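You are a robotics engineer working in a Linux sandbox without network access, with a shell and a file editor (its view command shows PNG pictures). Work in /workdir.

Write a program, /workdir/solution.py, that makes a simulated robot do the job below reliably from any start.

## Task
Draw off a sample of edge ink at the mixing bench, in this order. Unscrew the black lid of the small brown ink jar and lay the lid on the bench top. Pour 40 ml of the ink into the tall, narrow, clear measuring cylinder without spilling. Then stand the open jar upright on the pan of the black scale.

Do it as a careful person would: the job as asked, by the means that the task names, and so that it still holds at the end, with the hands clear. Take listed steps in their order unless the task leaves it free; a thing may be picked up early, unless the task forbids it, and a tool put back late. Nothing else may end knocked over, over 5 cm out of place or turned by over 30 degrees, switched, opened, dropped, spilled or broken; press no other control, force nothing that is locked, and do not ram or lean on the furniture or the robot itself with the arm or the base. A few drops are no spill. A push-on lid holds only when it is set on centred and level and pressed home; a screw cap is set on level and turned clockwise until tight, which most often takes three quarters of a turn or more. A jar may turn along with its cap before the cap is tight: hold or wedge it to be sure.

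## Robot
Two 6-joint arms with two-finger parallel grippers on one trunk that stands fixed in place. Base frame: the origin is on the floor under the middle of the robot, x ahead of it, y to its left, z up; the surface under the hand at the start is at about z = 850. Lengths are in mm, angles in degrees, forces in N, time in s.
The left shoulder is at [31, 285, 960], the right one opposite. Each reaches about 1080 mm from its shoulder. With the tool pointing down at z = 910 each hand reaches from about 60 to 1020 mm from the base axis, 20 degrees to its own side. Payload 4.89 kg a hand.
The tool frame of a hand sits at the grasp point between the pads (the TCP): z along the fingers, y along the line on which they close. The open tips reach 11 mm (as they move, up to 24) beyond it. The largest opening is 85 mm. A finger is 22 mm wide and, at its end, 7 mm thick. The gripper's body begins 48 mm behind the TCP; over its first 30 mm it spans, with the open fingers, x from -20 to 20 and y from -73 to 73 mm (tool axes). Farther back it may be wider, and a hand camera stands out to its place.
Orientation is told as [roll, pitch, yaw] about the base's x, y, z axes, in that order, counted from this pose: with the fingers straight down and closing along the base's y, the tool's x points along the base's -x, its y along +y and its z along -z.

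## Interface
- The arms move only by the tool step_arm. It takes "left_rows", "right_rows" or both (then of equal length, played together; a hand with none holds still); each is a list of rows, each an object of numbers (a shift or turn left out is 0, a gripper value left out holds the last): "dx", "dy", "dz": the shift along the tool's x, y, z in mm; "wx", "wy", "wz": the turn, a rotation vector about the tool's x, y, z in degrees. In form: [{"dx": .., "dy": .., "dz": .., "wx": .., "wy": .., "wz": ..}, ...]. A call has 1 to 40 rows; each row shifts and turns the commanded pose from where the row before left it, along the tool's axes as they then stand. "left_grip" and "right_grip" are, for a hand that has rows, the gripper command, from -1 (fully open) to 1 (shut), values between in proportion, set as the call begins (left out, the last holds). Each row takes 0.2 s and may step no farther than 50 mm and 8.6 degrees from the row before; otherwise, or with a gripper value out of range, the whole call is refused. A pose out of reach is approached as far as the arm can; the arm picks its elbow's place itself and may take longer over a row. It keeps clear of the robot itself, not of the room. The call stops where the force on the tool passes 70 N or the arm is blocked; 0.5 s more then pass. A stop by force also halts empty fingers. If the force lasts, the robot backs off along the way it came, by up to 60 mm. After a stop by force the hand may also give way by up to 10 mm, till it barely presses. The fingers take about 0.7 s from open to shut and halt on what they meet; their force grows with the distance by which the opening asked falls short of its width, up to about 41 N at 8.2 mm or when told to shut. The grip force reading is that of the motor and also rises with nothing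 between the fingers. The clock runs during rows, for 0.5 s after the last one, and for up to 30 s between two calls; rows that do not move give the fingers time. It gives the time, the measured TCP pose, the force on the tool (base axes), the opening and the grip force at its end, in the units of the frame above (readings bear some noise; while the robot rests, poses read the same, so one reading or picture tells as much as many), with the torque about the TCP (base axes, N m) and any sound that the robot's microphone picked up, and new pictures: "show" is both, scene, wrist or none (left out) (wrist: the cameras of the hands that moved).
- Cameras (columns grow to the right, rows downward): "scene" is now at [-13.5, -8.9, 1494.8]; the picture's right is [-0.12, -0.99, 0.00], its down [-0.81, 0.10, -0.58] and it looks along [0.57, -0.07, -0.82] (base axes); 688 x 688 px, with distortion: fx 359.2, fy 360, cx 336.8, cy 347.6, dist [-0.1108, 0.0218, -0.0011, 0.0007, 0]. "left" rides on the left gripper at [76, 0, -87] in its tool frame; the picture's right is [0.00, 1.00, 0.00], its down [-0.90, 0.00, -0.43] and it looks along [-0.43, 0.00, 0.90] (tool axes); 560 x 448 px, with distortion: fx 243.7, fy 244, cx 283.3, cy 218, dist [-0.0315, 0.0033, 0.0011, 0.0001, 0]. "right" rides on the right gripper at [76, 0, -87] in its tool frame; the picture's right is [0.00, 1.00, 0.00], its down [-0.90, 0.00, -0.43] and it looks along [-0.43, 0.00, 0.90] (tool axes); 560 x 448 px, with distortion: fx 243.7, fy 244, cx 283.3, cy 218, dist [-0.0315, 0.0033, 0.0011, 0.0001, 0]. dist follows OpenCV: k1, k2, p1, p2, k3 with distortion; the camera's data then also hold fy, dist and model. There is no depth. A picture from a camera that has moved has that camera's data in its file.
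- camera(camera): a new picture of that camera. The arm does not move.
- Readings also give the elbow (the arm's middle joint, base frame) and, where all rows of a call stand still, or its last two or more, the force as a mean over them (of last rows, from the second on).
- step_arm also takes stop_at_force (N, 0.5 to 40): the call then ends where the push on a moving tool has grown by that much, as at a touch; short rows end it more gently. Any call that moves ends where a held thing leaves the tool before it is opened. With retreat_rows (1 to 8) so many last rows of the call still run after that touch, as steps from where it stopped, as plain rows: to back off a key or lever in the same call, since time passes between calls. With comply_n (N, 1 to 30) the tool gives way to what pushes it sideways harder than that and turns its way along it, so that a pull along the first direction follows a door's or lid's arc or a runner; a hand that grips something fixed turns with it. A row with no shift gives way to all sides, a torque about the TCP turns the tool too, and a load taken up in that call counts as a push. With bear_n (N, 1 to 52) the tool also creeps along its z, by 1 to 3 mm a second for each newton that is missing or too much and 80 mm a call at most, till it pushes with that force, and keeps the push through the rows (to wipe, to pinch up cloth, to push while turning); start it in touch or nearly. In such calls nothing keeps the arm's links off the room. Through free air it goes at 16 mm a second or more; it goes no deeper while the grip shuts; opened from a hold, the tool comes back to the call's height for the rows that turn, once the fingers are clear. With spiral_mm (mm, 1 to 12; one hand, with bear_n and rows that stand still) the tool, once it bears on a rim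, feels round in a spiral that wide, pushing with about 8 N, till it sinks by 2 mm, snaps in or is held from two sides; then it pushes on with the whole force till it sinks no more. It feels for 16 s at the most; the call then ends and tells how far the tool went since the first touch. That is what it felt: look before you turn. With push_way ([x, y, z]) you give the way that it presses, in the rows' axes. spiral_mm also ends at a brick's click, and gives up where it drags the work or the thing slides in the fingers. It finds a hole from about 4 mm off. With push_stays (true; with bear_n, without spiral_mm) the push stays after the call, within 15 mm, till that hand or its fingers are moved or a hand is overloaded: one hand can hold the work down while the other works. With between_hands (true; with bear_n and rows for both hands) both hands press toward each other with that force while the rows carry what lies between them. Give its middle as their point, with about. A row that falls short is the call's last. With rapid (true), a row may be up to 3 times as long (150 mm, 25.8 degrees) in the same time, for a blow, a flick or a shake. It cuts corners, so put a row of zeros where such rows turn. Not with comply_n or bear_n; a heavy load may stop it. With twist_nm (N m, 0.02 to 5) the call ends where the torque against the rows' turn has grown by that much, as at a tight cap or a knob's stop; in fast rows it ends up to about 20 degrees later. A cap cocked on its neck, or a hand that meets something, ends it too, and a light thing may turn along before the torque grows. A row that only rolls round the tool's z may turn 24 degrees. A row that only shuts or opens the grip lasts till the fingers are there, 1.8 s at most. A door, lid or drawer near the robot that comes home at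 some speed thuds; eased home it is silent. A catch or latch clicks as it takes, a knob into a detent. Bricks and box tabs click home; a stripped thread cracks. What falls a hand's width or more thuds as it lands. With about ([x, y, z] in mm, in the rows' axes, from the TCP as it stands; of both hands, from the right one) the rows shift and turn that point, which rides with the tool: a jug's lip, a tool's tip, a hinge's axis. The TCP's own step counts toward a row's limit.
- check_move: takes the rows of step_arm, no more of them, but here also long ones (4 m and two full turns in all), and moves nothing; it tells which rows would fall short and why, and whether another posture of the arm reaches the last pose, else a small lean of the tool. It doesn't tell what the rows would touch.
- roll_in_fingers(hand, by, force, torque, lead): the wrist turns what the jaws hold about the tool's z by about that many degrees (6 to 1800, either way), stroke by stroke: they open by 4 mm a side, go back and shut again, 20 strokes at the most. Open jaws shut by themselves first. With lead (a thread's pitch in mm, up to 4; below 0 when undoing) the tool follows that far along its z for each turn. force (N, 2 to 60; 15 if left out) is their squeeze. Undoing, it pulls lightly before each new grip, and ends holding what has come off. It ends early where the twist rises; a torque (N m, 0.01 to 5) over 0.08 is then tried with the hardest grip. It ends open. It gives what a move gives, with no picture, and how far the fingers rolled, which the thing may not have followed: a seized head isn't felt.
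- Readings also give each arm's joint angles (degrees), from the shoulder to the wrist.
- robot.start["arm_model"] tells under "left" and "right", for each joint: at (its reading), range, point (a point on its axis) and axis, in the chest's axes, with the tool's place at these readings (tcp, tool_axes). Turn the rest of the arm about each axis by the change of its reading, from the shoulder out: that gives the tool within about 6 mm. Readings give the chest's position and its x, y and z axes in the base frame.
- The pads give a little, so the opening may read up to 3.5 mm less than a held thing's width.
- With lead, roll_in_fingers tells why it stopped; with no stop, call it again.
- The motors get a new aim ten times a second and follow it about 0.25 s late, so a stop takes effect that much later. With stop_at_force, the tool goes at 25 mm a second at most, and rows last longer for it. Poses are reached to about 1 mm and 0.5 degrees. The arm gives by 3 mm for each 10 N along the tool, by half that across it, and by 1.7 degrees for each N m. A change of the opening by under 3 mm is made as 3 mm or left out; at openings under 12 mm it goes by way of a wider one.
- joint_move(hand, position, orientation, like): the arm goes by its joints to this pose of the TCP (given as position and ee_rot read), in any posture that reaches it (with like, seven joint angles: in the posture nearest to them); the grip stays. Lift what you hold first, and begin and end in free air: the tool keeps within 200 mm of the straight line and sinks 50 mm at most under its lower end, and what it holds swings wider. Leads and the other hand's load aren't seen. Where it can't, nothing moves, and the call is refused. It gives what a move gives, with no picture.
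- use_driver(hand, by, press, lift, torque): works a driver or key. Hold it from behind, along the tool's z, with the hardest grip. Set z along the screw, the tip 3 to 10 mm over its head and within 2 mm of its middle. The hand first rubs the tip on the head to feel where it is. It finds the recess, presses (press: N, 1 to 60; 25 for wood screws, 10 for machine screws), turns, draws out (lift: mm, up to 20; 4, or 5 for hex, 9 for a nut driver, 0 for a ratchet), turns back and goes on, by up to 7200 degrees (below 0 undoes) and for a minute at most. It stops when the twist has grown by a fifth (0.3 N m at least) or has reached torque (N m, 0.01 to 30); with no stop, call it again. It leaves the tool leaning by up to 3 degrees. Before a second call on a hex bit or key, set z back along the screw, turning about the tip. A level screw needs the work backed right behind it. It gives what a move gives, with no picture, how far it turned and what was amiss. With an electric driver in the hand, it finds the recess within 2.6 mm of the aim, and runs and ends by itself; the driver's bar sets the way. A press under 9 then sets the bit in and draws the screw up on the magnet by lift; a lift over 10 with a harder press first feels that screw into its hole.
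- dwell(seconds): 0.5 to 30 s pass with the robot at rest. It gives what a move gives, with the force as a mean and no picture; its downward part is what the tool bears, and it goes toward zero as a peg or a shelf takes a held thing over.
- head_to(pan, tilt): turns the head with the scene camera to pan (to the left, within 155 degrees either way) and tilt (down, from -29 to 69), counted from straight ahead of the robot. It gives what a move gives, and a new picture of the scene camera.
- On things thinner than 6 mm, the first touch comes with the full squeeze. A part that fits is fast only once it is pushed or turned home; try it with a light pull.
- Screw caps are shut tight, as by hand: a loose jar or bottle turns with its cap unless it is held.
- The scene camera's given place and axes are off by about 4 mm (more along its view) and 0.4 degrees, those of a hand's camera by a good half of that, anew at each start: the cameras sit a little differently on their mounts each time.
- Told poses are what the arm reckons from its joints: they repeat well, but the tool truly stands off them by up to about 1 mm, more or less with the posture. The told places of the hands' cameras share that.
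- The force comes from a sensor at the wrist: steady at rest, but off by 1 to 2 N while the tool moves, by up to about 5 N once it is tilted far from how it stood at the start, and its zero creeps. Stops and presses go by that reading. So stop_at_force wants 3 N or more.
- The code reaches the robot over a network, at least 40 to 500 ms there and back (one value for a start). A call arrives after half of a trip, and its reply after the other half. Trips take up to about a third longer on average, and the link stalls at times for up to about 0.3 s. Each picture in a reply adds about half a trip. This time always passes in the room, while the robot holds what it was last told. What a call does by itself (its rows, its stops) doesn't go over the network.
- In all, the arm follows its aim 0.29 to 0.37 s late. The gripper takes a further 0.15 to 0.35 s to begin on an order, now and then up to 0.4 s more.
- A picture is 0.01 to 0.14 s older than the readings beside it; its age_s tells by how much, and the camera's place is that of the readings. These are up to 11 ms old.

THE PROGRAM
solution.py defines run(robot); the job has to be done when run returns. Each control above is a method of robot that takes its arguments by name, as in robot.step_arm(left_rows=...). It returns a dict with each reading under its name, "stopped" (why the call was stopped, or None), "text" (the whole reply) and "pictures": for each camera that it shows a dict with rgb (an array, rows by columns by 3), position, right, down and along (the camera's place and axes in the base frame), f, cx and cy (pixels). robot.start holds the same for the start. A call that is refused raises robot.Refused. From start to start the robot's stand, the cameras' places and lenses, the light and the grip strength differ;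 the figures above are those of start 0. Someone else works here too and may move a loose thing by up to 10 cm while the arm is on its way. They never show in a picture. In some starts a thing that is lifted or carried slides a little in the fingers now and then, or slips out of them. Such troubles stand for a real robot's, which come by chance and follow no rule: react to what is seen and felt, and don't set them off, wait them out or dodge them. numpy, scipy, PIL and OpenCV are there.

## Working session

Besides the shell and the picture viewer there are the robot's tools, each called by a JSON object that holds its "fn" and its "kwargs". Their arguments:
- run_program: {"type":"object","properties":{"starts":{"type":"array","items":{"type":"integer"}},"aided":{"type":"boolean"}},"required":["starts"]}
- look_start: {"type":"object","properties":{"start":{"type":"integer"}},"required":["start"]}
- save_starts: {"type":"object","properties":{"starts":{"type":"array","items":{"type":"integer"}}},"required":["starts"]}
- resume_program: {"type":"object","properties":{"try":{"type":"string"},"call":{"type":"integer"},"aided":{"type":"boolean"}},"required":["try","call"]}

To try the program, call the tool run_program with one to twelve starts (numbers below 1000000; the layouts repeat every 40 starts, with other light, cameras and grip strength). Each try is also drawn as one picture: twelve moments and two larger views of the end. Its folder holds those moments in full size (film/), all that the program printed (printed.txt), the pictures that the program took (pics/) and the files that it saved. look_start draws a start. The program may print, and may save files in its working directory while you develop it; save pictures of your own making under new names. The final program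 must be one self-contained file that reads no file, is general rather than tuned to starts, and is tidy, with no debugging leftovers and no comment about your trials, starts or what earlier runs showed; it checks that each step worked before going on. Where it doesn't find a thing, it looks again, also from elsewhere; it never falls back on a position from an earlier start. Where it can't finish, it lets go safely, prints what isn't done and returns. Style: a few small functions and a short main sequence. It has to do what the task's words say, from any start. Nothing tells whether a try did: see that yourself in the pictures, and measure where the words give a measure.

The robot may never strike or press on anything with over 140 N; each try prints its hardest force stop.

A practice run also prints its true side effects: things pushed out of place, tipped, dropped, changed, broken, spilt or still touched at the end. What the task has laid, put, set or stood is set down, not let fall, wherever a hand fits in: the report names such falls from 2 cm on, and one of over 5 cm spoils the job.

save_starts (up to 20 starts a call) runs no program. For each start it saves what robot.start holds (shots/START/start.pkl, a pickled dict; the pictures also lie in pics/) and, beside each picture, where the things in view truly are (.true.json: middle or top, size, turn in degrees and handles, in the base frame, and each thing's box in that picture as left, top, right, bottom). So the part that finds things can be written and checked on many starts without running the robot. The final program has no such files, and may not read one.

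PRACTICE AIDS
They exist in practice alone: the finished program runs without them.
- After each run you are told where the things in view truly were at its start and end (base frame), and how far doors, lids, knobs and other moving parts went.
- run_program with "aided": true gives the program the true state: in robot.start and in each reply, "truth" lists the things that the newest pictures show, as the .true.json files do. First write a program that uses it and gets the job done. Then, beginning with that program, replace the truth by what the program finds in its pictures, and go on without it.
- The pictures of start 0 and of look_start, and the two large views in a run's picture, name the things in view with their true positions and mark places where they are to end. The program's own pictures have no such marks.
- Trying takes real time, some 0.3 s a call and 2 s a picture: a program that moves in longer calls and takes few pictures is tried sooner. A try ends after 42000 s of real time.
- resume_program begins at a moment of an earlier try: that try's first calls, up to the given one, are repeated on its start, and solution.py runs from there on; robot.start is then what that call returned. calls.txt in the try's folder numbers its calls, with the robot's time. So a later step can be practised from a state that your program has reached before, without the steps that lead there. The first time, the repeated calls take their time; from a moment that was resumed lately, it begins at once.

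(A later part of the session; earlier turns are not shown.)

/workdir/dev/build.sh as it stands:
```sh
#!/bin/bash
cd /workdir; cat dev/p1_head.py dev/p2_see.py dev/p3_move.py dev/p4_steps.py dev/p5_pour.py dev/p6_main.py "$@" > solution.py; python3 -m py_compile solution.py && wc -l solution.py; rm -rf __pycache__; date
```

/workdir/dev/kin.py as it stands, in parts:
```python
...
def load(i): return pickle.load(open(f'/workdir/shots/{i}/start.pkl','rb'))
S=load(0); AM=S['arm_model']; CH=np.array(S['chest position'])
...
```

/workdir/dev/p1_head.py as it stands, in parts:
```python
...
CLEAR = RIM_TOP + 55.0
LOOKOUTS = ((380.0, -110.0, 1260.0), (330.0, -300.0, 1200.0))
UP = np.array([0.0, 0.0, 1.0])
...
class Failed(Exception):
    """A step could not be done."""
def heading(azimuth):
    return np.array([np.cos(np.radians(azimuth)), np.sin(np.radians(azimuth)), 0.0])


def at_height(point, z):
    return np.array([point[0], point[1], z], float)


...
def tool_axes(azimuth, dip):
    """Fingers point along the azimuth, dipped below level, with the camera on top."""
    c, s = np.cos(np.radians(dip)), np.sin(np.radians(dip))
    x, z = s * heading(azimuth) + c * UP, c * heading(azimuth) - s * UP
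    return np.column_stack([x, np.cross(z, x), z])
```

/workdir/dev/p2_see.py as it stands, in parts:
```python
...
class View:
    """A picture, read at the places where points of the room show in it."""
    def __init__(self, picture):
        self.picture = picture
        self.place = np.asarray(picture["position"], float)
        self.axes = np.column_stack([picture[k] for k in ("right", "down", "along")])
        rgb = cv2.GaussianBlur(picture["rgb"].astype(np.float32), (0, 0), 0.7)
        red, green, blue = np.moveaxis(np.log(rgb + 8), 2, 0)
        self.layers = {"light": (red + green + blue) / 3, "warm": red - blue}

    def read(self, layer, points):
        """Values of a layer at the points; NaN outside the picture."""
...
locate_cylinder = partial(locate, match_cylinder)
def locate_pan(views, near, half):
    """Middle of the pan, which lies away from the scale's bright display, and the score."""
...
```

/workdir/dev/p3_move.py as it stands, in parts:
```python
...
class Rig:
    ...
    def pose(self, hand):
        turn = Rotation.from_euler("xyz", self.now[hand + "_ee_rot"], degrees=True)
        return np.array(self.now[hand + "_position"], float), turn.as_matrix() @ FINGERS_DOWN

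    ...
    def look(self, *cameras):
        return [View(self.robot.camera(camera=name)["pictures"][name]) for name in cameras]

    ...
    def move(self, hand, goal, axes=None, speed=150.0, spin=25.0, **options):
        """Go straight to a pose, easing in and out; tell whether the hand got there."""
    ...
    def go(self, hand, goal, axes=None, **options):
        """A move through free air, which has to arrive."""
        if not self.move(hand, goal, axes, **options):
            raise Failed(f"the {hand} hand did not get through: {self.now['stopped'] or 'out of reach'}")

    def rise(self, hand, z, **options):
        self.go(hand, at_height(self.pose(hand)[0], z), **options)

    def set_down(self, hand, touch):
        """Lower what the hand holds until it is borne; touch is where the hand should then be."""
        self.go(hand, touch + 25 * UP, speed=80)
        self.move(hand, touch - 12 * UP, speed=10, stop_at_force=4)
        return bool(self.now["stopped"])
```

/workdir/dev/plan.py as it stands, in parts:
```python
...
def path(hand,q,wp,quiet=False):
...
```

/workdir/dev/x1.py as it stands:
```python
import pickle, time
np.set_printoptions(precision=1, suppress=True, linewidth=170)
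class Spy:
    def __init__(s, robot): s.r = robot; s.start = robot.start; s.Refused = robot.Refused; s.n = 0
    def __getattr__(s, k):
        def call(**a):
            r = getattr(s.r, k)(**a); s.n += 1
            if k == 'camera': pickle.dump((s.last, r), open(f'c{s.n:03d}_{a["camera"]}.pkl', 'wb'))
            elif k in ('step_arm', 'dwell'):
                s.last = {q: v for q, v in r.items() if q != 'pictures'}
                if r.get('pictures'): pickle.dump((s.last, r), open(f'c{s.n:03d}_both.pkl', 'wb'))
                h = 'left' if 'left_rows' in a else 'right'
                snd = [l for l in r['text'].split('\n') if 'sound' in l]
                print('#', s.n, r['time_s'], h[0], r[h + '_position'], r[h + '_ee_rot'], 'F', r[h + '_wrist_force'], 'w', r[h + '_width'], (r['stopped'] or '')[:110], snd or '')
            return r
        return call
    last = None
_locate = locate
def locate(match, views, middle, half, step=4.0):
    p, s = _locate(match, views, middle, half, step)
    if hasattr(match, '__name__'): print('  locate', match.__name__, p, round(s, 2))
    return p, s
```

```bash
cd /workdir && python3 - <<'E'
s=open('dev/p3_move.py').read()
a=s.index('    def set_down')
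s=s[:a]+'''    def set_down(self, hand, touch, above=25.0):
        """Lower what the hand holds until it is borne; touch is where the hand should then be."""
        self.go(hand, touch + above * UP, speed=80)
        if self.move(hand, touch - 12 * UP, speed=10, stop_at_force=4):
            raise Failed(f"nothing bore what the {hand} hand was setting down")


# ---------------------------------------------------------------- finding

def hover(rig, target, azimuth=-90.0, z=CLEAR):
    """Bring the right hand, fingers down, over a place by a way that clears everything."""
    if rig.pose("right")[0][2] < CLEAR - 10:
        rig.rise("right", CLEAR)
    rig.go("right", at_height(target, z), tool_axes(azimuth, 90))


def watch(rig, target):
    """Bring the right hand beside a place, so that its camera looks at it."""
    hover(rig, target + 110 * heading(-90))


def find(rig, name, locator, near, views, half=130.0):
    """Locate a thing; if it doesn't show, look from elsewhere and over more of the bench."""
    place, score = locator(views, near, half)
    for lookout in LOOKOUTS:
        if score > 0.4:
            break
        hover(rig, lookout, 180.0, lookout[2])
        fits = [locator([view], near, max(half, 250.0)) for view in rig.look("right", "scene")]
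        place, score = max(fits, key=lambda fit: fit[1])
    if score <= 0.4:
        raise Failed(f"the {name} was not found")
    return place
'''
open('dev/p3_move.py','w').write(s)
s=open('/workdir/dev/x1.py').read()
s=s[:s.index('_locate = locate')]+'''_find = find
def find(rig, name, locator, near, views, half=130.0):
    def loc(*a):
        p, s = locator(*a); print('  locate', name, p, round(s, 2)); return p, s
    return _find(rig, name, loc, near, views, half)
'''
open('/workdir/dev/x1.py','w').write(s)
E
cat > dev/lint.py <<'E'
import symtable, builtins, sys
src=open('/workdir/solution.py').read(); top=symtable.symtable(src,'s','exec')
defined={s.get_name() for s in top.get_symbols() if s.is_assigned() or s.is_imported() or s.is_namespace()}|set(dir(builtins)); used=set()
def walk(t):
    for s in t.get_symbols():
        if s.is_referenced() and (s.is_global() or t is top):
            used.add(s.get_name())
            if s.get_name() not in defined: print('UNDEFINED',s.get_name(),'in',t.get_name())
    for c in t.get_children(): walk(c)
walk(top)
print('unused:',sorted(n for n in defined-set(dir(builtins))-used if n!='run'))
E
sed -i 's/rm -rf __pycache__;/rm -rf __pycache__; python3 dev\/lint.py;/' dev/build.sh; dev/build.sh dev/x1.py dev/x2.py; grep -n "LOOKOUTS\b" dev/p1_head.py; grep -n "^locate_" dev/p2_see.py
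cat > dev/t3.py <<'E'
import sys,time; sys.path.insert(0,'/workdir/dev'); sys.path.insert(0,'/workdir'); sys.dont_write_bytecode=True
from kin import load
import solution as S, numpy as np
for i in range(0,20):
    st=load(i); views=[S.View(p) for p in st['pictures'].values()]
    t=time.time()
    cyl,s=S.locate_cylinder(views,S.at_height(S.WORK_MIDDLE,S.FOOT_TOP),S.WORK_HALF)
    print(i,cyl,round(s,2),S.locate_pan(views,S.at_height(cyl+(400,-150,0),S.SCALE_TOP),200),S.locate_pan(views[:1],S.at_height(cyl+(400,-150,0),S.SCALE_TOP),200),round(time.time()-t,1))
E
python3 dev/t3.py | sed 's/np.float64//g;s/np.float32//g;s/array//g' | cut -c1-170
```

```text
443 solution.py
unused: ['MM_PER_ML', 'TUBE_BORE', 'TUBE_FLOOR', 'match_rim', 'time']
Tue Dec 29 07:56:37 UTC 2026
28:LOOKOUTS = ((380.0, -110.0, 1260.0), (330.0, -300.0, 1200.0))
89:locate_lid = partial(locate, match_lid)
90:locate_open_jar = partial(locate, partial(match_lid, radius=JAR_RADIUS - 1))
91:locate_cylinder = partial(locate, match_cylinder)
0 [377. -18. 856.] 0.54 (([ 782.5, -163.5,  868. ]), (0.4892639)) (([ 789.5, -161. ,  868. ]), (0.6658215)) 2.6
1 [329.3  30.3 856. ] 0.58 (([ 735.3, -116.7,  868. ]), (0.53112483)) (([ 742.3, -113.7,  868. ]), (0.64996696)) 2.6
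2 [330.7 -20.3 856. ] 0.6 (([ 739.7, -169.8,  868. ]), (0.6010738)) (([ 748.7, -172.8,  868. ]), (0.6658626)) 2.6
3 [378.7 -17.3 856. ] 0.61 (([ 786.2, -164.3,  868. ]), (0.59395146)) (([ 816.2, -160.8,  868. ]), (0.62297857)) 2.6
4 [331.3  34.7 856. ] 0.5 (([ 732.8, -112.8,  868. ]), (0.48822442)) (([ 748.8, -111.8,  868. ]), (0.56243646)) 2.5
5 [329.3 -19.  856. ] 0.55 (([ 735.3, -167.5,  868. ]), (0.6054941)) (([ 736.3, -163.5,  868. ]), (0.6711843)) 2.4
6 [378.3 -18.3 856. ] 0.57 (([ 781.3, -166.3,  868. ]), (0.5595878)) (([ 799.3, -164.8,  868. ]), (0.641119)) 2.4
7 [329.7  30.7 856. ] 0.59 (([ 736.2, -117.8,  868. ]), (0.70821637)) (([ 737.2, -117.3,  868. ]), (0.7187315)) 2.6
8 [330.7 -19.3 856. ] 0.57 (([ 738.7, -168.3,  868. ]), (0.4987754)) (([ 758.2, -166.3,  868. ]), (0.6672119)) 2.5
9 [378. -21. 856.] 0.59 (([ 781., -169.,  868.]), (0.60096425)) (([ 799.5, -168.5,  868. ]), (0.63368523)) 2.6
10 [329.   33.3 856. ] 0.57 (([ 732.5, -115.2,  868. ]), (0.5875674)) (([ 730.5, -114.2,  868. ]), (0.67131513)) 2.6
11 [330.3 -19.3 856. ] 0.49 (([ 739.3, -167.8,  868. ]), (0.5622689)) (([ 758.8, -163.8,  868. ]), (0.5943562)) 2.7
12 [378.7 -21.7 856. ] 0.6 (([ 785.7, -172.7,  868. ]), (0.5662305)) (([ 786.7, -173.2,  868. ]), (0.62149715)) 2.7
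13 [328.   27.3 856. ] 0.57 (([ 737. , -122.7,  868. ]), (0.5832787)) (([ 727.5, -125.2,  868. ]), (0.6717553)) 2.7
14 [329.7 -18.7 856. ] 0.57 (([ 736.7, -165.7,  868. ]), (0.6199322)) (([ 754.2, -163.7,  868. ]), (0.6964387)) 2.7
15 [377.3 -17.3 856. ] 0.54 (([ 789.3, -165.8,  868. ]), (0.5202257)) (([ 768.8, -163.8,  868. ]), (0.69081855)) 2.8
16 [326.  33. 856.] 0.59 (([ 730.5, -115. ,  868. ]), (0.6422863)) (([ 730.5, -113. ,  868. ]), (0.6719746)) 2.7
17 [328.7 -22.  856. ] 0.56 (([ 736.7, -168. ,  868. ]), (0.5445344)) (([ 747.7, -168. ,  868. ]), (0.67050743)) 2.7
18 [377.7 -17.7 856. ] 0.59 (([ 781.7, -165.2,  868. ]), (0.6279137)) (([ 786.2, -164.7,  868. ]), (0.6761391)) 2.8
19 [326.7  30.7 856. ] 0.57 (([ 732.2, -117.8,  868. ]), (0.546364)) (([ 725.7, -112.8,  868. ]), (0.67512923)) 2.7
```

{"fn": "run_program", "kwargs": {"starts": [1,2,3,4,5,6,7,8,9,10,11,12]}}

```text
start 1: the program ran to its end; ended at 155 s after 69 calls; force stops 0; side effects: none; picture: runs/012_start1/film.png
truly, at the start (base frame, mm): edge ink jar middle [270.0, 230.0, 887.0], turned -90.0 degrees; measuring cylinder middle [330.0, 30.0, 975.0], turned 90.0 degrees; mixing scale pan top [740.0, -118.0, 868.0], turned 180.0 degrees; cement can middle [500.0, -100.0, 915.0], turned -90.0 degrees; edge ink jar lid middle [270.0, 230.0, 921.0], turned -90.0 degrees
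truly, at the end (base frame, mm): edge ink jar middle [744.0, -110.0, 905.0], turned -71.0 degrees; measuring cylinder middle [330.0, 30.0, 975.0], turned 90.0 degrees; mixing scale pan top [740.0, -118.0, 868.0], turned 180.0 degrees; mixing scale tare button middle [685.0, -14.0, 869.0], slid to -0.0 (shut 0.0, open 2.0); mixing scale middle [740.0, -100.0, 859.0], turned 180.0 degrees; cement can middle [500.0, -100.0, 915.0], turned -90.0 degrees; latex beaker middle [450.0, 130.0, 915.0], turned -90.0 degrees; mixing cup middle [400.0, -350.0, 895.0], turned -90.0 degrees; edge ink jar lid middle [420.0, -213.0, 857.0], turned 171.0 degrees; stirring stick middle [270.0, -500.0, 854.0], turned 98.0 degrees
truly, parts that move: mixing scale tare button slides from 0 (shut) to 2 (open) mm: -0 at the start, -0 to -0 on the way, -0 at the end
.3] F [0.3, 0.7, 0.2] w 70.4  
# 39 84.1 r [300.7, 200.7, 955.1] [0.2, 0.0, 100.3] F [-0.1, 0.9, -0.3] w 70.4  
# 40 89.3 r [300.7, 160.4, 1155.2] [0.2, 0.0, 100.3] F [0.1, 0.4, -0.3] w 70.4  
# 41 93.1 r [417.8, -214.6, 1154.8] [0.0, 0.2, 39.7] F [0.0, 0.7, 0.1] w 70.4  
# 42 97.4 r [419.6, -213.9, 892.3] [0.0, 0.1, 39.7] F [-0.1, 0.2, 0.2] w 70.4  
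# 43 101.2 r [419.9, -213.6, 867.8] [0.0, 0.1, 39.8] F [-0.1, 0.6, 0.4] w 70.4 stopped in row 15 (right hand): the force on the tool changed by as much as was asked; the commanded pose now  
# 44 102.8 r [420.0, -213.6, 867.9] [0.0, 0.1, 39.7] F [0.1, 0.6, 0.2] w 85.2  
# 45 105.8 r [418.4, -213.8, 1154.5] [-0.1, -0.2, 39.8] F [-0.3, 0.3, 0.1] w 85.2  
  locate laid lid [ 420.7 -215.7  864. ] 0.9
held [ 38.2   0.1 -11.6  16.4] 0.9405778646469116
# 48 114.8 l [298.9, 199.8, 1155.5] [-0.1, 73.9, 60.0] F [0.9, 8.2, -3.3] w 62.9  
# 49 117.9 r [332.9, -124.0, 1154.5] [-0.1, -0.2, 90.2] F [-0.4, -0.1, 0.0] w 85.2  
  locate cylinder [333.3  25.7 856. ] 0.52
# 51 121.5 l [378.2, 103.6, 1155.1] [-0.1, 73.9, 60.0] F [0.9, 8.3, -2.6] w 62.9  
  locate cylinder [333.  26. 856.] 0.51
held [ 38.5   0.  -11.2  16.6] 0.9887028336524963
# 54 127.6 r [330.1, -300.2, 1199.9] [0.1, -0.2, 0.0] F [-0.4, 0.3, -0.2] w 85.2  
  locate scale [ 742.3 -113.7  868. ] 0.65
# 56 133.6 l [682.5, 15.9, 1100.2] [0.6, 73.9, 79.3] F [0.4, 6.9, -2.2] w 62.9  
left (array([ 638.2, -199.2,  868. ]), np.float32(0.51871395)) scene (array([ 742.3, -113.2,  868. ]), np.float32(0.6785052))
# 59 138.4 l [742.8, -114.2, 989.6] [0.4, 74.2, 79.3] F [1.0, 7.5, -2.5] w 62.9  
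left (array([ 682. , -254.1,  868. ]), np.float32(0.62104523)) scene (array([ 748.3, -113.7,  868. ]), np.float32(0.808973))
held [ 38.6   0.6 -11.4  16.2] 0.9904505610466003
# 62 141.7 l [743.0, -114.2, 942.9] [0.6, 73.6, 79.5] F [1.0, 7.4, -2.1] w 62.9  
# 63 142.8 l [742.7, -114.1, 927.6] [0.8, 73.7, 79.7] F [0.8, 7.1, -2.4] w 62.9  
# 64 146.8 l [743.2, -113.4, 903.1] [0.5, 73.7, 79.5] F [0.8, 7.1, 0.0] w 62.9 stopped in row 16 (left hand): the force on the tool changed by as much as was asked; the commanded pose now l 
# 65 148.6 l [743.2, -113.4, 903.1] [0.5, 73.7, 79.5] F [0.9, 7.0, -1.1] w 85.2  
# 66 151.1 l [743.0, -113.2, 1019.5] [0.6, 73.7, 79.5] F [0.7, 7.0, -1.8] w 85.2  
# 67 153.3 l [692.0, 37.5, 1020.2] [0.3, 73.8, 79.4] F [1.0, 6.9, -1.8] w 85.2  
jar [(array([ 743.7, -114.3,  943. ]), np.float32(0.35626322)), (array([ 753.3, -106. ,  943. ]), np.float32(0.5378194))]

start 2: the program ran to its end; ended at 132 s after 66 calls; force stops 0; side effects: none; picture: runs/012_start2/film.png
truly, at the start (base frame, mm): edge ink jar middle [270.0, 180.0, 887.0], turned -90.0 degrees; measuring cylinder middle [330.0, -20.0, 975.0], turned 90.0 degrees; mixing scale pan top [740.0, -168.0, 868.0], turned 180.0 degrees; edge ink jar lid middle [270.0, 180.0, 921.0], turned -90.0 degrees; cement can middle [500.0, -150.0, 915.0], turned -90.0 degrees; latex beaker middle [450.0, 80.0, 915.0], turned -90.0 degrees
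truly, at the end (base frame, mm): edge ink jar middle [749.0, -174.0, 905.0], turned -79.0 degrees; measuring cylinder middle [330.0, -20.0, 975.0], turned 90.0 degrees; mixing scale pan top [740.0, -168.0, 868.0], turned -180.0 degrees; mixing scale tare button middle [685.0, -64.0, 869.0], slid to -0.0 (shut 0.0, open 2.0); mixing scale middle [740.0, -150.0, 859.0], turned -180.0 degrees; cement can middle [500.0, -150.0, 915.0], turned -90.0 degrees; latex beaker middle [450.0, 80.0, 915.0], turned -90.0 degrees; mixing cup middle [400.0, -400.0, 895.0], turned -90.0 degrees; edge ink jar lid middle [422.0, -266.0, 857.0], turned 169.0 degrees; stirring stick middle [270.0, -550.0, 854.0], turned 98.0 degrees
truly, parts that move: mixing scale tare button slides from 0 (shut) to 2 (open) mm: -0 at the start, -0 to -0 on the way, -0 at the end
00.2] F [0.6, 0.3, -0.6] w 70.4  
# 36 70.2 r [273.2, 175.0, 954.3] [0.2, 0.0, 100.2] F [0.6, -0.4, -0.5] w 70.4  
# 37 75.1 r [273.7, 134.4, 1154.8] [0.2, 0.0, 100.2] F [0.8, -0.1, -0.8] w 70.4  
# 38 78.8 r [421.2, -268.8, 1153.4] [0.3, 0.1, 40.0] F [0.3, 0.1, -0.7] w 70.4  
# 39 82.9 r [421.1, -267.7, 891.1] [0.1, -0.2, 40.1] F [-0.4, -0.2, 0.1] w 70.4  
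# 40 86.7 r [420.9, -267.5, 866.5] [0.0, -0.1, 40.1] F [0.6, 0.0, 0.6] w 70.4 stopped in row 16 (right hand): the force on the tool changed by as much as was asked; the commanded pose now  
# 41 88.0 r [420.9, -267.5, 866.5] [0.0, -0.2, 40.1] F [0.3, 0.0, 0.1] w 85.2  
# 42 90.7 r [422.1, -267.7, 1155.1] [0.0, -0.2, 40.1] F [0.1, -0.2, -0.9] w 85.2  
  locate laid lid [ 423.  -267.3  864. ] 0.88
held [ 33.6   1.2 -12.6  16.3] 0.9407327771186829
# 45 98.6 l [271.7, 174.5, 1155.1] [0.3, 74.0, 60.2] F [-0.3, 0.4, 0.1] w 62.3  
# 46 101.3 r [332.0, -171.8, 1155.3] [0.1, -0.2, 90.0] F [0.6, -1.1, 0.1] w 85.2  
  locate cylinder [332.  -20.7 856. ] 0.54
# 48 104.9 l [377.0, 57.4, 1155.2] [0.3, 74.0, 60.2] F [-0.7, 0.3, -0.2] w 62.3  
  locate cylinder [331.7 -20.7 856. ] 0.54
held [ 34.    1.2 -13.6  16.5] 0.9176850318908691
# 51 109.8 r [330.4, -299.8, 1200.2] [0.0, 0.0, -0.2] F [0.2, 0.1, -1.2] w 85.2  
  locate scale [ 748.2 -172.8  868. ] 0.63
# 53 115.2 l [688.1, -43.2, 1100.3] [0.0, 74.2, 75.0] F [0.3, 0.8, 1.3] w 62.0  
left (array([ 627.1, -263.4,  868. ]), np.float32(0.6761489)) scene (array([ 748.7, -172.8,  868. ]), np.float32(0.6824311))
# 56 119.0 l [748.0, -173.0, 989.6] [-0.1, 74.2, 74.9] F [0.2, 0.8, 1.0] w 62.0  
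left (array([ 706.1, -288.7,  868. ]), np.float32(0.6108953)) scene (array([ 747.7, -173.3,  868. ]), np.float32(0.76620424))
held [ 25.4   1.  -16.8  21. ] 1.060584306716919
# 59 121.9 l [747.1, -179.6, 953.5] [0.7, 68.8, 75.6] F [0.4, 0.5, 1.5] w 62.0  
# 60 122.8 l [748.3, -179.6, 939.0] [0.6, 68.8, 75.4] F [0.5, 0.6, 0.9] w 62.0  
# 61 126.9 l [747.8, -179.3, 910.0] [0.3, 68.8, 75.2] F [0.3, 0.1, 2.7] w 62.0 stopped in row 18 (left hand): the force on the tool changed by as much as was asked; the commanded pose now l 
# 62 128.2 l [747.8, -179.3, 910.1] [0.4, 68.8, 75.2] F [0.0, 0.4, 2.2] w 85.2  
# 63 130.3 l [747.8, -179.2, 1019.6] [0.4, 68.8, 75.2] F [0.8, 1.1, 1.7] w 85.2  
# 64 132.2 l [697.6, -22.5, 1019.8] [-0.1, 69.0, 75.1] F [0.7, 0.6, 2.0] w 85.2  
jar [(array([ 748.8, -170.5,  943. ]), np.float32(0.40815946)), (array([ 757.8, -179.8,  943. ]), np.float32(0.60788906))]

start 3: the program ran to its end; ended at 140 s after 68 calls; force stops 0; side effects: none; picture: runs/012_start3/film.png
truly, at the start (base frame, mm): edge ink jar middle [320.0, 180.0, 887.0], turned -90.0 degrees; measuring cylinder middle [380.0, -20.0, 975.0], turned 90.0 degrees; mixing scale pan top [790.0, -168.0, 868.0], turned 180.0 degrees; edge ink jar lid middle [320.0, 180.0, 921.0], turned -90.0 degrees; cement can middle [550.0, -150.0, 915.0], turned -90.0 degrees
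truly, at the end (base frame, mm): edge ink jar middle [789.0, -161.0, 905.0], turned -74.0 degrees; measuring cylinder middle [380.0, -20.0, 975.0], turned 90.0 degrees; mixing scale pan top [790.0, -168.0, 868.0], turned -180.0 degrees; mixing scale tare button middle [735.0, -64.0, 869.0], slid to -0.0 (shut 0.0, open 2.0); mixing scale middle [790.0, -150.0, 859.0], turned -180.0 degrees; cement can middle [550.0, -150.0, 915.0], turned -90.0 degrees; latex beaker middle [500.0, 80.0, 915.0], turned -90.0 degrees; mixing cup middle [450.0, -400.0, 895.0], turned -90.0 degrees; edge ink jar lid middle [469.0, -264.0, 857.0], turned 170.0 degrees; stirring stick middle [320.0, -550.0, 854.0], turned 98.0 degrees
truly, parts that move: mixing scale tare button slides from 0 (shut) to 2 (open) mm: -0 at the start, -0 to -0 on the way, -0 at the end
4] w 70.6  
# 38 75.8 r [319.4, 174.7, 954.6] [-0.2, 0.2, 99.9] F [-0.9, -0.6, 0.0] w 70.6  
# 39 80.8 r [320.1, 133.7, 1155.2] [-0.2, 0.3, 99.9] F [-0.1, -0.3, -0.4] w 70.6  
# 40 84.7 r [469.6, -263.2, 1154.7] [0.2, -0.1, 40.4] F [-0.7, -0.3, 1.1] w 70.6  
# 41 88.9 r [469.5, -263.1, 892.4] [0.2, -0.1, 40.5] F [-0.6, -0.7, 0.9] w 70.6  
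# 42 92.4 r [469.7, -263.1, 867.7] [0.2, -0.1, 40.5] F [-0.2, -1.2, 1.7] w 70.6 stopped in row 15 (right hand): the force on the tool changed by as much as was asked; the commanded pose now  
# 43 94.0 r [469.7, -263.1, 867.7] [0.2, -0.1, 40.0] F [-0.4, -0.9, 1.1] w 85.0  
# 44 96.8 r [469.6, -262.3, 1154.9] [0.2, -0.1, 40.0] F [-0.9, -0.6, 0.5] w 85.0  
  locate laid lid [ 466.7 -264.3  864. ] 0.89
held [ 35.2   0.3 -18.2  17.1] 0.9139981269836426
# 47 105.0 l [315.1, 166.7, 1155.7] [1.0, 73.5, 61.2] F [3.2, -0.6, -0.6] w 62.8  
# 48 108.0 r [377.1, -171.2, 1155.4] [-0.1, 0.2, 90.2] F [-0.2, -1.2, 1.1] w 85.0  
  locate cylinder [377.  -20.7 856. ] 0.54
# 50 111.7 l [421.9, 55.1, 1154.8] [1.0, 73.4, 61.1] F [3.2, -0.2, -0.5] w 62.8  
  locate cylinder [377.  -20.7 856. ] 0.53
held [ 34.6   0.6 -17.6  17.5] 0.9987608194351196
# 53 116.8 r [330.4, -300.1, 1200.0] [0.0, 0.1, 0.0] F [0.0, -0.3, 0.8] w 85.0  
  locate scale [ 788.7 -161.8  868. ] 0.59
# 55 122.3 l [727.6, -32.6, 1099.7] [-0.2, 74.2, 76.4] F [2.2, -0.5, -0.3] w 62.8  
left (array([ 655.4, -245.7,  868. ]), np.float32(0.48247728)) scene (array([ 788.7, -161.8,  868. ]), np.float32(0.610193))
# 58 126.3 l [788.8, -162.0, 989.4] [-0.1, 74.2, 76.5] F [2.4, -0.3, -0.9] w 62.8  
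left (array([ 738.6, -279.4,  868. ]), np.float32(0.65100634)) scene (array([ 796.7, -161.8,  868. ]), np.float32(0.73735476))
held [ 34.9  -0.3 -17.9  16.9] 1.0305453538894653
# 61 128.7 l [787.2, -167.8, 944.0] [0.6, 72.9, 77.1] F [2.4, -0.7, -0.2] w 62.8  
# 62 129.7 l [786.3, -169.3, 929.3] [0.6, 72.9, 77.1] F [2.7, -0.7, -0.6] w 62.8  
# 63 133.6 l [786.8, -167.6, 903.2] [0.4, 73.0, 76.9] F [2.5, -0.9, 2.2] w 62.8 stopped in row 16 (left hand): the force on the tool changed by as much as was asked; the commanded pose now l 
# 64 135.0 l [786.8, -167.6, 903.3] [0.4, 73.0, 77.0] F [2.9, -0.3, 1.2] w 84.6  
# 65 137.4 l [786.9, -167.6, 1019.9] [0.5, 73.0, 77.0] F [2.4, -1.5, 0.2] w 84.6  
# 66 139.4 l [738.2, -11.5, 1020.0] [0.4, 73.1, 77.0] F [2.9, -1.3, 0.7] w 84.6  
jar [(array([ 789. , -161.2,  943. ]), np.float32(0.41260237)), (array([ 794.7, -155.2,  943. ]), np.float32(0.5385574))]

start 4: the program ran to its end; ended at 149 s after 72 calls; force stops 0; side effects: none; picture: runs/012_start4/film.png
truly, at the start (base frame, mm): edge ink jar middle [270.0, 230.0, 887.0], turned -90.0 degrees; measuring cylinder middle [330.0, 30.0, 975.0], turned 90.0 degrees; mixing scale pan top [740.0, -118.0, 868.0], turned 180.0 degrees; edge ink jar lid middle [270.0, 230.0, 921.0], turned -90.0 degrees; cement can middle [500.0, -100.0, 915.0], turned -90.0 degrees; latex beaker middle [450.0, 130.0, 915.0], turned -90.0 degrees
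truly, at the end (base frame, mm): edge ink jar middle [761.0, -106.0, 905.0], turned -73.0 degrees; measuring cylinder middle [330.0, 30.0, 975.0], turned 90.0 degrees; mixing scale pan top [740.0, -118.0, 868.0], turned -180.0 degrees; mixing scale tare button middle [685.0, -14.0, 869.0], slid to -0.0 (shut 0.0, open 2.0); mixing scale middle [740.0, -100.0, 859.0], turned -180.0 degrees; cement can middle [500.0, -100.0, 915.0], turned -90.0 degrees; latex beaker middle [450.0, 130.0, 915.0], turned -90.0 degrees; mixing cup middle [400.0, -350.0, 895.0], turned -90.0 degrees; edge ink jar lid middle [422.0, -210.0, 857.0], turned 169.0 degrees; stirring stick middle [270.0, -500.0, 854.0], turned 98.0 degrees
truly, parts that move: mixing scale tare button slides from 0 (shut) to 2 (open) mm: -0 at the start, -0 to -0 on the way, -0 at the end
-0.2, 99.7] F [-0.6, -0.4, 6.3] w 70.7  
# 42 83.6 r [299.6, 198.3, 951.5] [0.2, -0.2, 99.9] F [-0.2, -0.1, -0.2] w 70.7  
# 43 88.7 r [298.8, 158.3, 1153.3] [0.2, 0.2, 99.9] F [-0.7, 0.1, -0.7] w 70.7  
# 44 92.2 r [421.7, -211.4, 1154.4] [-0.2, 0.1, 40.2] F [-0.2, 0.3, 0.1] w 70.7  
# 45 96.5 r [422.5, -210.9, 891.8] [-0.2, 0.0, 40.2] F [-0.2, 0.2, 0.6] w 70.7  
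# 46 100.1 r [421.8, -210.9, 868.8] [-0.2, 0.1, 40.3] F [-0.4, -0.1, 0.3] w 70.7 stopped in row 14 (right hand): the force on the tool changed by as much as was asked; the commanded pose now  
# 47 101.5 r [421.8, -210.9, 868.8] [-0.1, 0.1, 40.2] F [-0.4, 0.0, 0.2] w 85.1  
# 48 104.4 r [421.3, -212.0, 1154.8] [-0.1, 0.1, 40.3] F [-0.3, -0.1, -0.4] w 85.1  
  locate laid lid [ 423.3 -213.3  864. ] 0.9
held [23.1 -0.6 -5.6 16.3] 0.9558628797531128
# 51 112.7 l [297.8, 196.4, 1155.0] [-1.4, 74.1, 59.4] F [2.9, 0.6, 1.1] w 62.5  
# 52 115.6 r [331.1, -122.6, 1155.0] [-0.4, -0.2, 90.0] F [-0.5, -0.3, 0.0] w 85.1  
  locate cylinder [332.  26. 856.] 0.52
# 54 119.0 l [376.8, 103.6, 1155.6] [-1.4, 74.1, 59.4] F [2.2, 0.8, 1.5] w 62.5  
  locate cylinder [332.   25.7 856. ] 0.51
held [22.7 -0.9 -5.5 16.2] 0.9839913845062256
# 57 124.4 r [329.6, -300.1, 1199.6] [-0.1, -0.2, -0.1] F [-0.4, 0.2, 0.0] w 85.1  
  locate scale [ 760.3 -110.8  868. ] 0.62
# 59 130.2 l [700.1, 18.9, 1099.9] [0.8, 73.9, 80.2] F [2.6, 0.8, 0.9] w 62.5  
left (array([ 624.4, -180. ,  868. ]), np.float32(0.6776798)) scene (array([ 759.8, -111.3,  868. ]), np.float32(0.61913973))
# 62 134.6 l [760.8, -111.7, 990.8] [0.7, 73.9, 80.1] F [2.5, 1.4, 0.7] w 62.5  
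left (array([ 727.7, -204.8,  868. ]), np.float32(0.6266871)) scene (array([ 759.3, -111.3,  868. ]), np.float32(0.7871616))
held [23.2 -0.9 -6.1 15.8] 0.9981750249862671
# 65 137.1 l [759.6, -110.3, 959.5] [0.1, 74.4, 79.4] F [2.6, 0.8, 1.3] w 62.5  
# 66 138.2 l [759.8, -110.2, 943.7] [0.1, 74.4, 79.5] F [3.0, 0.8, 1.4] w 62.5  
# 67 142.5 l [760.1, -109.6, 914.2] [0.0, 74.5, 79.4] F [2.8, 0.6, 3.0] w 62.5 stopped in row 18 (left hand): the force on the tool changed by as much as was asked; the commanded pose now l 
# 68 144.2 l [760.1, -109.6, 914.3] [0.0, 74.5, 79.4] F [3.0, 0.7, 2.6] w 85.1  
# 69 146.4 l [759.3, -110.0, 1020.2] [0.0, 74.5, 79.4] F [2.8, 0.5, 2.0] w 85.1  
# 70 148.5 l [709.3, 39.2, 1021.0] [-0.6, 74.4, 79.0] F [2.9, 0.4, 2.3] w 85.1  
jar [(array([ 761.7, -108.2,  943. ]), np.float32(0.39122602)), (array([ 779.3, -101.2,  943. ]), np.float32(0.6481022))]

start 5: the program ran to its end; ended at 134 s after 67 calls; force stops 0; side effects: none; picture: runs/012_start5/film.png
truly, at the start (base frame, mm): edge ink jar middle [270.0, 180.0, 887.0], turned -90.0 degrees; measuring cylinder middle [330.0, -20.0, 975.0], turned 90.0 degrees; mixing scale pan top [740.0, -168.0, 868.0], turned 180.0 degrees; edge ink jar lid middle [270.0, 180.0, 921.0], turned -90.0 degrees; cement can middle [500.0, -150.0, 915.0], turned -90.0 degrees; latex beaker middle [450.0, 80.0, 915.0], turned -90.0 degrees
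truly, at the end (base frame, mm): edge ink jar middle [733.0, -166.0, 905.0], turned -75.0 degrees; measuring cylinder middle [330.0, -20.0, 975.0], turned 90.0 degrees; mixing scale pan top [740.0, -168.0, 868.0], turned -180.0 degrees; mixing scale tare button middle [685.0, -64.0, 869.0], slid to -0.0 (shut 0.0, open 2.0); mixing scale middle [740.0, -150.0, 859.0], turned -180.0 degrees; cement can middle [500.0, -150.0, 915.0], turned -90.0 degrees; latex beaker middle [450.0, 80.0, 915.0], turned -90.0 degrees; mixing cup middle [400.0, -400.0, 895.0], turned -90.0 degrees; edge ink jar lid middle [420.0, -257.0, 857.0], turned 170.0 degrees; stirring stick middle [270.0, -550.0, 854.0], turned 98.0 degrees
truly, parts that move: mixing scale tare button slides from 0 (shut) to 2 (open) mm: -0 at the start, -0 to -0 on the way, -0 at the end
0.4] w 70.3  
# 37 72.5 r [270.6, 176.1, 955.0] [0.3, -0.1, 100.1] F [0.1, -0.1, -0.4] w 70.3  
# 38 77.4 r [270.6, 135.8, 1154.6] [0.3, -0.1, 100.1] F [-0.5, 0.0, 0.2] w 70.3  
# 39 81.1 r [419.6, -257.0, 1155.5] [-0.1, 0.2, 40.3] F [-0.4, 0.7, 0.0] w 70.3  
# 40 85.2 r [419.6, -256.6, 892.9] [-0.3, -0.2, 39.9] F [-0.2, -0.2, 0.4] w 70.3  
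# 41 88.8 r [419.7, -257.0, 868.3] [-0.3, -0.2, 39.8] F [0.2, 0.3, 1.1] w 70.3 stopped in row 15 (right hand): the force on the tool changed by as much as was asked; the commanded pose now  
# 42 90.1 r [419.6, -257.0, 868.3] [-0.3, -0.1, 39.8] F [0.1, -0.1, 0.4] w 85.1  
# 43 92.8 r [421.2, -257.3, 1154.8] [-0.3, -0.1, 39.8] F [0.0, -0.1, -0.6] w 85.1  
  locate laid lid [ 420.3 -257.   864. ] 0.89
held [ 38.2  -2.5 -19.2  16.4] 1.0093954801559448
# 46 100.9 l [268.0, 173.8, 1155.3] [0.1, 73.9, 60.3] F [1.5, -1.1, -1.5] w 62.7  
# 47 103.8 r [329.0, -172.9, 1155.2] [0.0, -0.1, 90.1] F [0.4, -0.1, 0.5] w 85.1  
  locate cylinder [329. -23. 856.] 0.52
# 49 107.6 l [374.3, 54.2, 1155.0] [0.1, 73.9, 60.3] F [1.6, -0.7, -1.3] w 62.7  
  locate cylinder [329. -23. 856.] 0.51
held [ 38.   -2.3 -19.7  16.6] 1.0518441200256348
# 52 112.7 r [330.6, -300.2, 1199.7] [0.1, 0.1, 0.2] F [0.2, 0.5, 0.1] w 85.1  
  locate scale [ 736.3 -163.   868. ] 0.68
# 54 117.8 l [676.5, -33.1, 1100.1] [-0.5, 74.0, 74.9] F [1.5, -0.9, -1.3] w 62.7  
left (array([ 656.5, -178.5,  868. ]), np.float32(0.55807865)) scene (array([ 736.3, -163.5,  868. ]), np.float32(0.6849164))
# 57 121.6 l [736.0, -162.6, 989.8] [-0.6, 74.0, 74.9] F [1.3, -0.7, -1.4] w 62.7  
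left (array([ 680.5, -284. ,  868. ]), np.float32(0.63356066)) scene (array([ 741.3, -164. ,  868. ]), np.float32(0.7566663))
held [ 38.4  -2.5 -19.5  16.2] 1.073425054550171
# 60 124.1 l [731.9, -170.3, 940.3] [-0.1, 73.6, 75.4] F [1.9, -1.6, -0.9] w 62.7  
# 61 125.0 l [732.0, -170.5, 925.9] [-0.1, 73.6, 75.4] F [1.4, -1.5, -1.0] w 62.7  
# 62 128.5 l [731.7, -169.3, 903.1] [-0.1, 73.7, 75.3] F [1.8, -1.1, 0.5] w 62.7 stopped in row 14 (left hand): the force on the tool changed by as much as was asked; the commanded pose now l 
# 63 129.8 l [731.7, -169.3, 903.1] [-0.1, 73.7, 75.4] F [1.4, -1.0, 0.3] w 84.7  
# 64 132.1 l [731.9, -169.3, 1020.5] [-0.2, 73.7, 75.3] F [1.5, -1.2, -0.4] w 84.7  
# 65 134.1 l [686.3, -13.5, 1020.3] [-0.3, 73.7, 75.3] F [1.9, -1.7, -0.3] w 84.7  
jar [(array([ 737. , -166.3,  943. ]), np.float32(0.48761815)), (array([ 734.3, -161.3,  943. ]), np.float32(0.598506))]

start 6: the program ran to its end; ended at 151 s after 66 calls; force stops 0; side effects: none; picture: runs/012_start6/film.png
truly, at the start (base frame, mm): edge ink jar middle [320.0, 180.0, 887.0], turned -90.0 degrees; measuring cylinder middle [380.0, -20.0, 975.0], turned 90.0 degrees; mixing scale pan top [790.0, -168.0, 868.0], turned 180.0 degrees; edge ink jar lid middle [320.0, 180.0, 921.0], turned -90.0 degrees; cement can middle [550.0, -150.0, 915.0], turned -90.0 degrees
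truly, at the end (base frame, mm): edge ink jar middle [799.0, -165.0, 905.0], turned -74.0 degrees; measuring cylinder middle [380.0, -20.0, 975.0], turned 90.0 degrees; mixing scale pan top [790.0, -168.0, 868.0], turned 180.0 degrees; mixing scale tare button middle [735.0, -64.0, 869.0], slid to -0.0 (shut 0.0, open 2.0); mixing scale middle [790.0, -150.0, 859.0], turned 180.0 degrees; cement can middle [550.0, -150.0, 915.0], turned -90.0 degrees; latex beaker middle [500.0, 80.0, 915.0], turned -90.0 degrees; mixing cup middle [450.0, -400.0, 895.0], turned -90.0 degrees; edge ink jar lid middle [470.0, -265.0, 857.0], turned 170.0 degrees; stirring stick middle [320.0, -550.0, 854.0], turned 98.0 degrees
truly, parts that move: mixing scale tare button slides from 0 (shut) to 2 (open) mm: -0 at the start, -0 to -0 on the way, -0 at the end
3] w 70.4  
# 36 80.5 r [321.3, 175.0, 954.5] [0.1, -0.2, 99.8] F [-0.1, -0.1, -0.3] w 70.4  
# 37 85.7 r [321.1, 134.7, 1154.9] [0.2, -0.2, 99.8] F [-0.3, 0.2, -0.2] w 70.4  
# 38 89.7 r [468.1, -266.4, 1155.3] [0.1, 0.0, 40.1] F [-0.5, 0.4, 0.0] w 70.4  
# 39 94.1 r [468.7, -266.6, 892.0] [0.1, 0.0, 40.1] F [0.2, 0.1, 0.1] w 70.4  
# 40 97.9 r [468.9, -266.5, 868.8] [0.1, 0.0, 40.1] F [0.3, 0.1, 0.8] w 70.4 stopped in row 15 (right hand): the force on the tool changed by as much as was asked; the commanded pose now  
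# 41 99.5 r [468.8, -266.4, 868.8] [0.1, 0.0, 40.1] F [-0.1, 0.1, 0.1] w 85.2  
# 42 102.5 r [468.4, -266.3, 1155.6] [0.1, 0.0, 40.1] F [0.0, -0.1, -0.7] w 85.2  
  locate laid lid [ 469.7 -267.   864. ] 0.9
held [ 35.2  -0.3 -15.7  16.6] 1.0017881393432617
# 45 111.3 l [318.6, 173.0, 1154.6] [-0.1, 73.9, 59.9] F [-0.1, 0.1, -4.2] w 62.8  
# 46 114.2 r [379.4, -171.9, 1154.8] [-0.3, 0.3, 89.7] F [0.3, -0.1, 0.1] w 85.2  
  locate cylinder [380.3 -23.3 856. ] 0.53
# 48 118.4 l [425.6, 54.2, 1154.8] [-0.1, 73.9, 59.9] F [0.2, -0.3, -4.6] w 62.8  
  locate cylinder [380.3 -23.  856. ] 0.52
held [ 34.7  -0.1 -15.1  17. ] 1.0751127004623413
# 51 124.0 r [329.6, -300.0, 1199.7] [-0.1, -0.3, 0.0] F [-0.2, 0.5, -0.2] w 85.2  
  locate scale [ 799.3 -164.8  868. ] 0.61
# 53 129.8 l [739.3, -35.7, 1099.5] [0.6, 74.1, 76.8] F [-0.2, -0.3, -3.7] w 62.8  
left (array([ 683.9, -198.2,  868. ]), np.float32(0.46940237)) scene (array([ 799.8, -164.8,  868. ]), np.float32(0.648159))
# 56 134.5 l [799.8, -164.8, 990.5] [0.4, 74.1, 76.8] F [0.6, -0.3, -3.4] w 62.8  
left (array([ 742. , -294.3,  868. ]), np.float32(0.5886983)) scene (array([ 796.8, -164.8,  868. ]), np.float32(0.7491691))
held [ 35.   -0.5 -14.7  16.3] 1.0558909177780151
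# 59 137.6 l [797.6, -168.7, 945.0] [-1.0, 73.8, 75.4] F [0.2, -0.4, -3.7] w 62.8  
# 60 138.8 l [797.8, -168.8, 930.9] [-1.0, 73.8, 75.3] F [-0.2, -1.0, -3.9] w 62.8  
# 61 143.1 l [798.1, -169.1, 902.1] [-0.7, 73.9, 75.7] F [0.3, -0.8, -1.3] w 62.8 stopped in row 17 (left hand): the force on the tool changed by as much as was asked; the commanded pose now l 
# 62 144.8 l [798.1, -169.1, 902.2] [-0.7, 73.8, 75.6] F [0.5, -0.4, -1.9] w 85.2  
# 63 147.4 l [798.1, -169.9, 1019.5] [-0.8, 73.8, 75.6] F [0.2, -0.6, -2.3] w 85.2  
# 64 149.6 l [748.4, -15.5, 1021.0] [-0.7, 73.6, 76.0] F [0.5, 0.0, -2.2] w 85.2  
jar [(array([ 800. , -163.2,  943. ]), np.float32(0.50303644)), (array([ 804.7, -162.5,  943. ]), np.float32(0.5776564))]

start 7: the program ran to its end; ended at 151 s after 69 calls; force stops 0; side effects: none; picture: runs/012_start7/film.png
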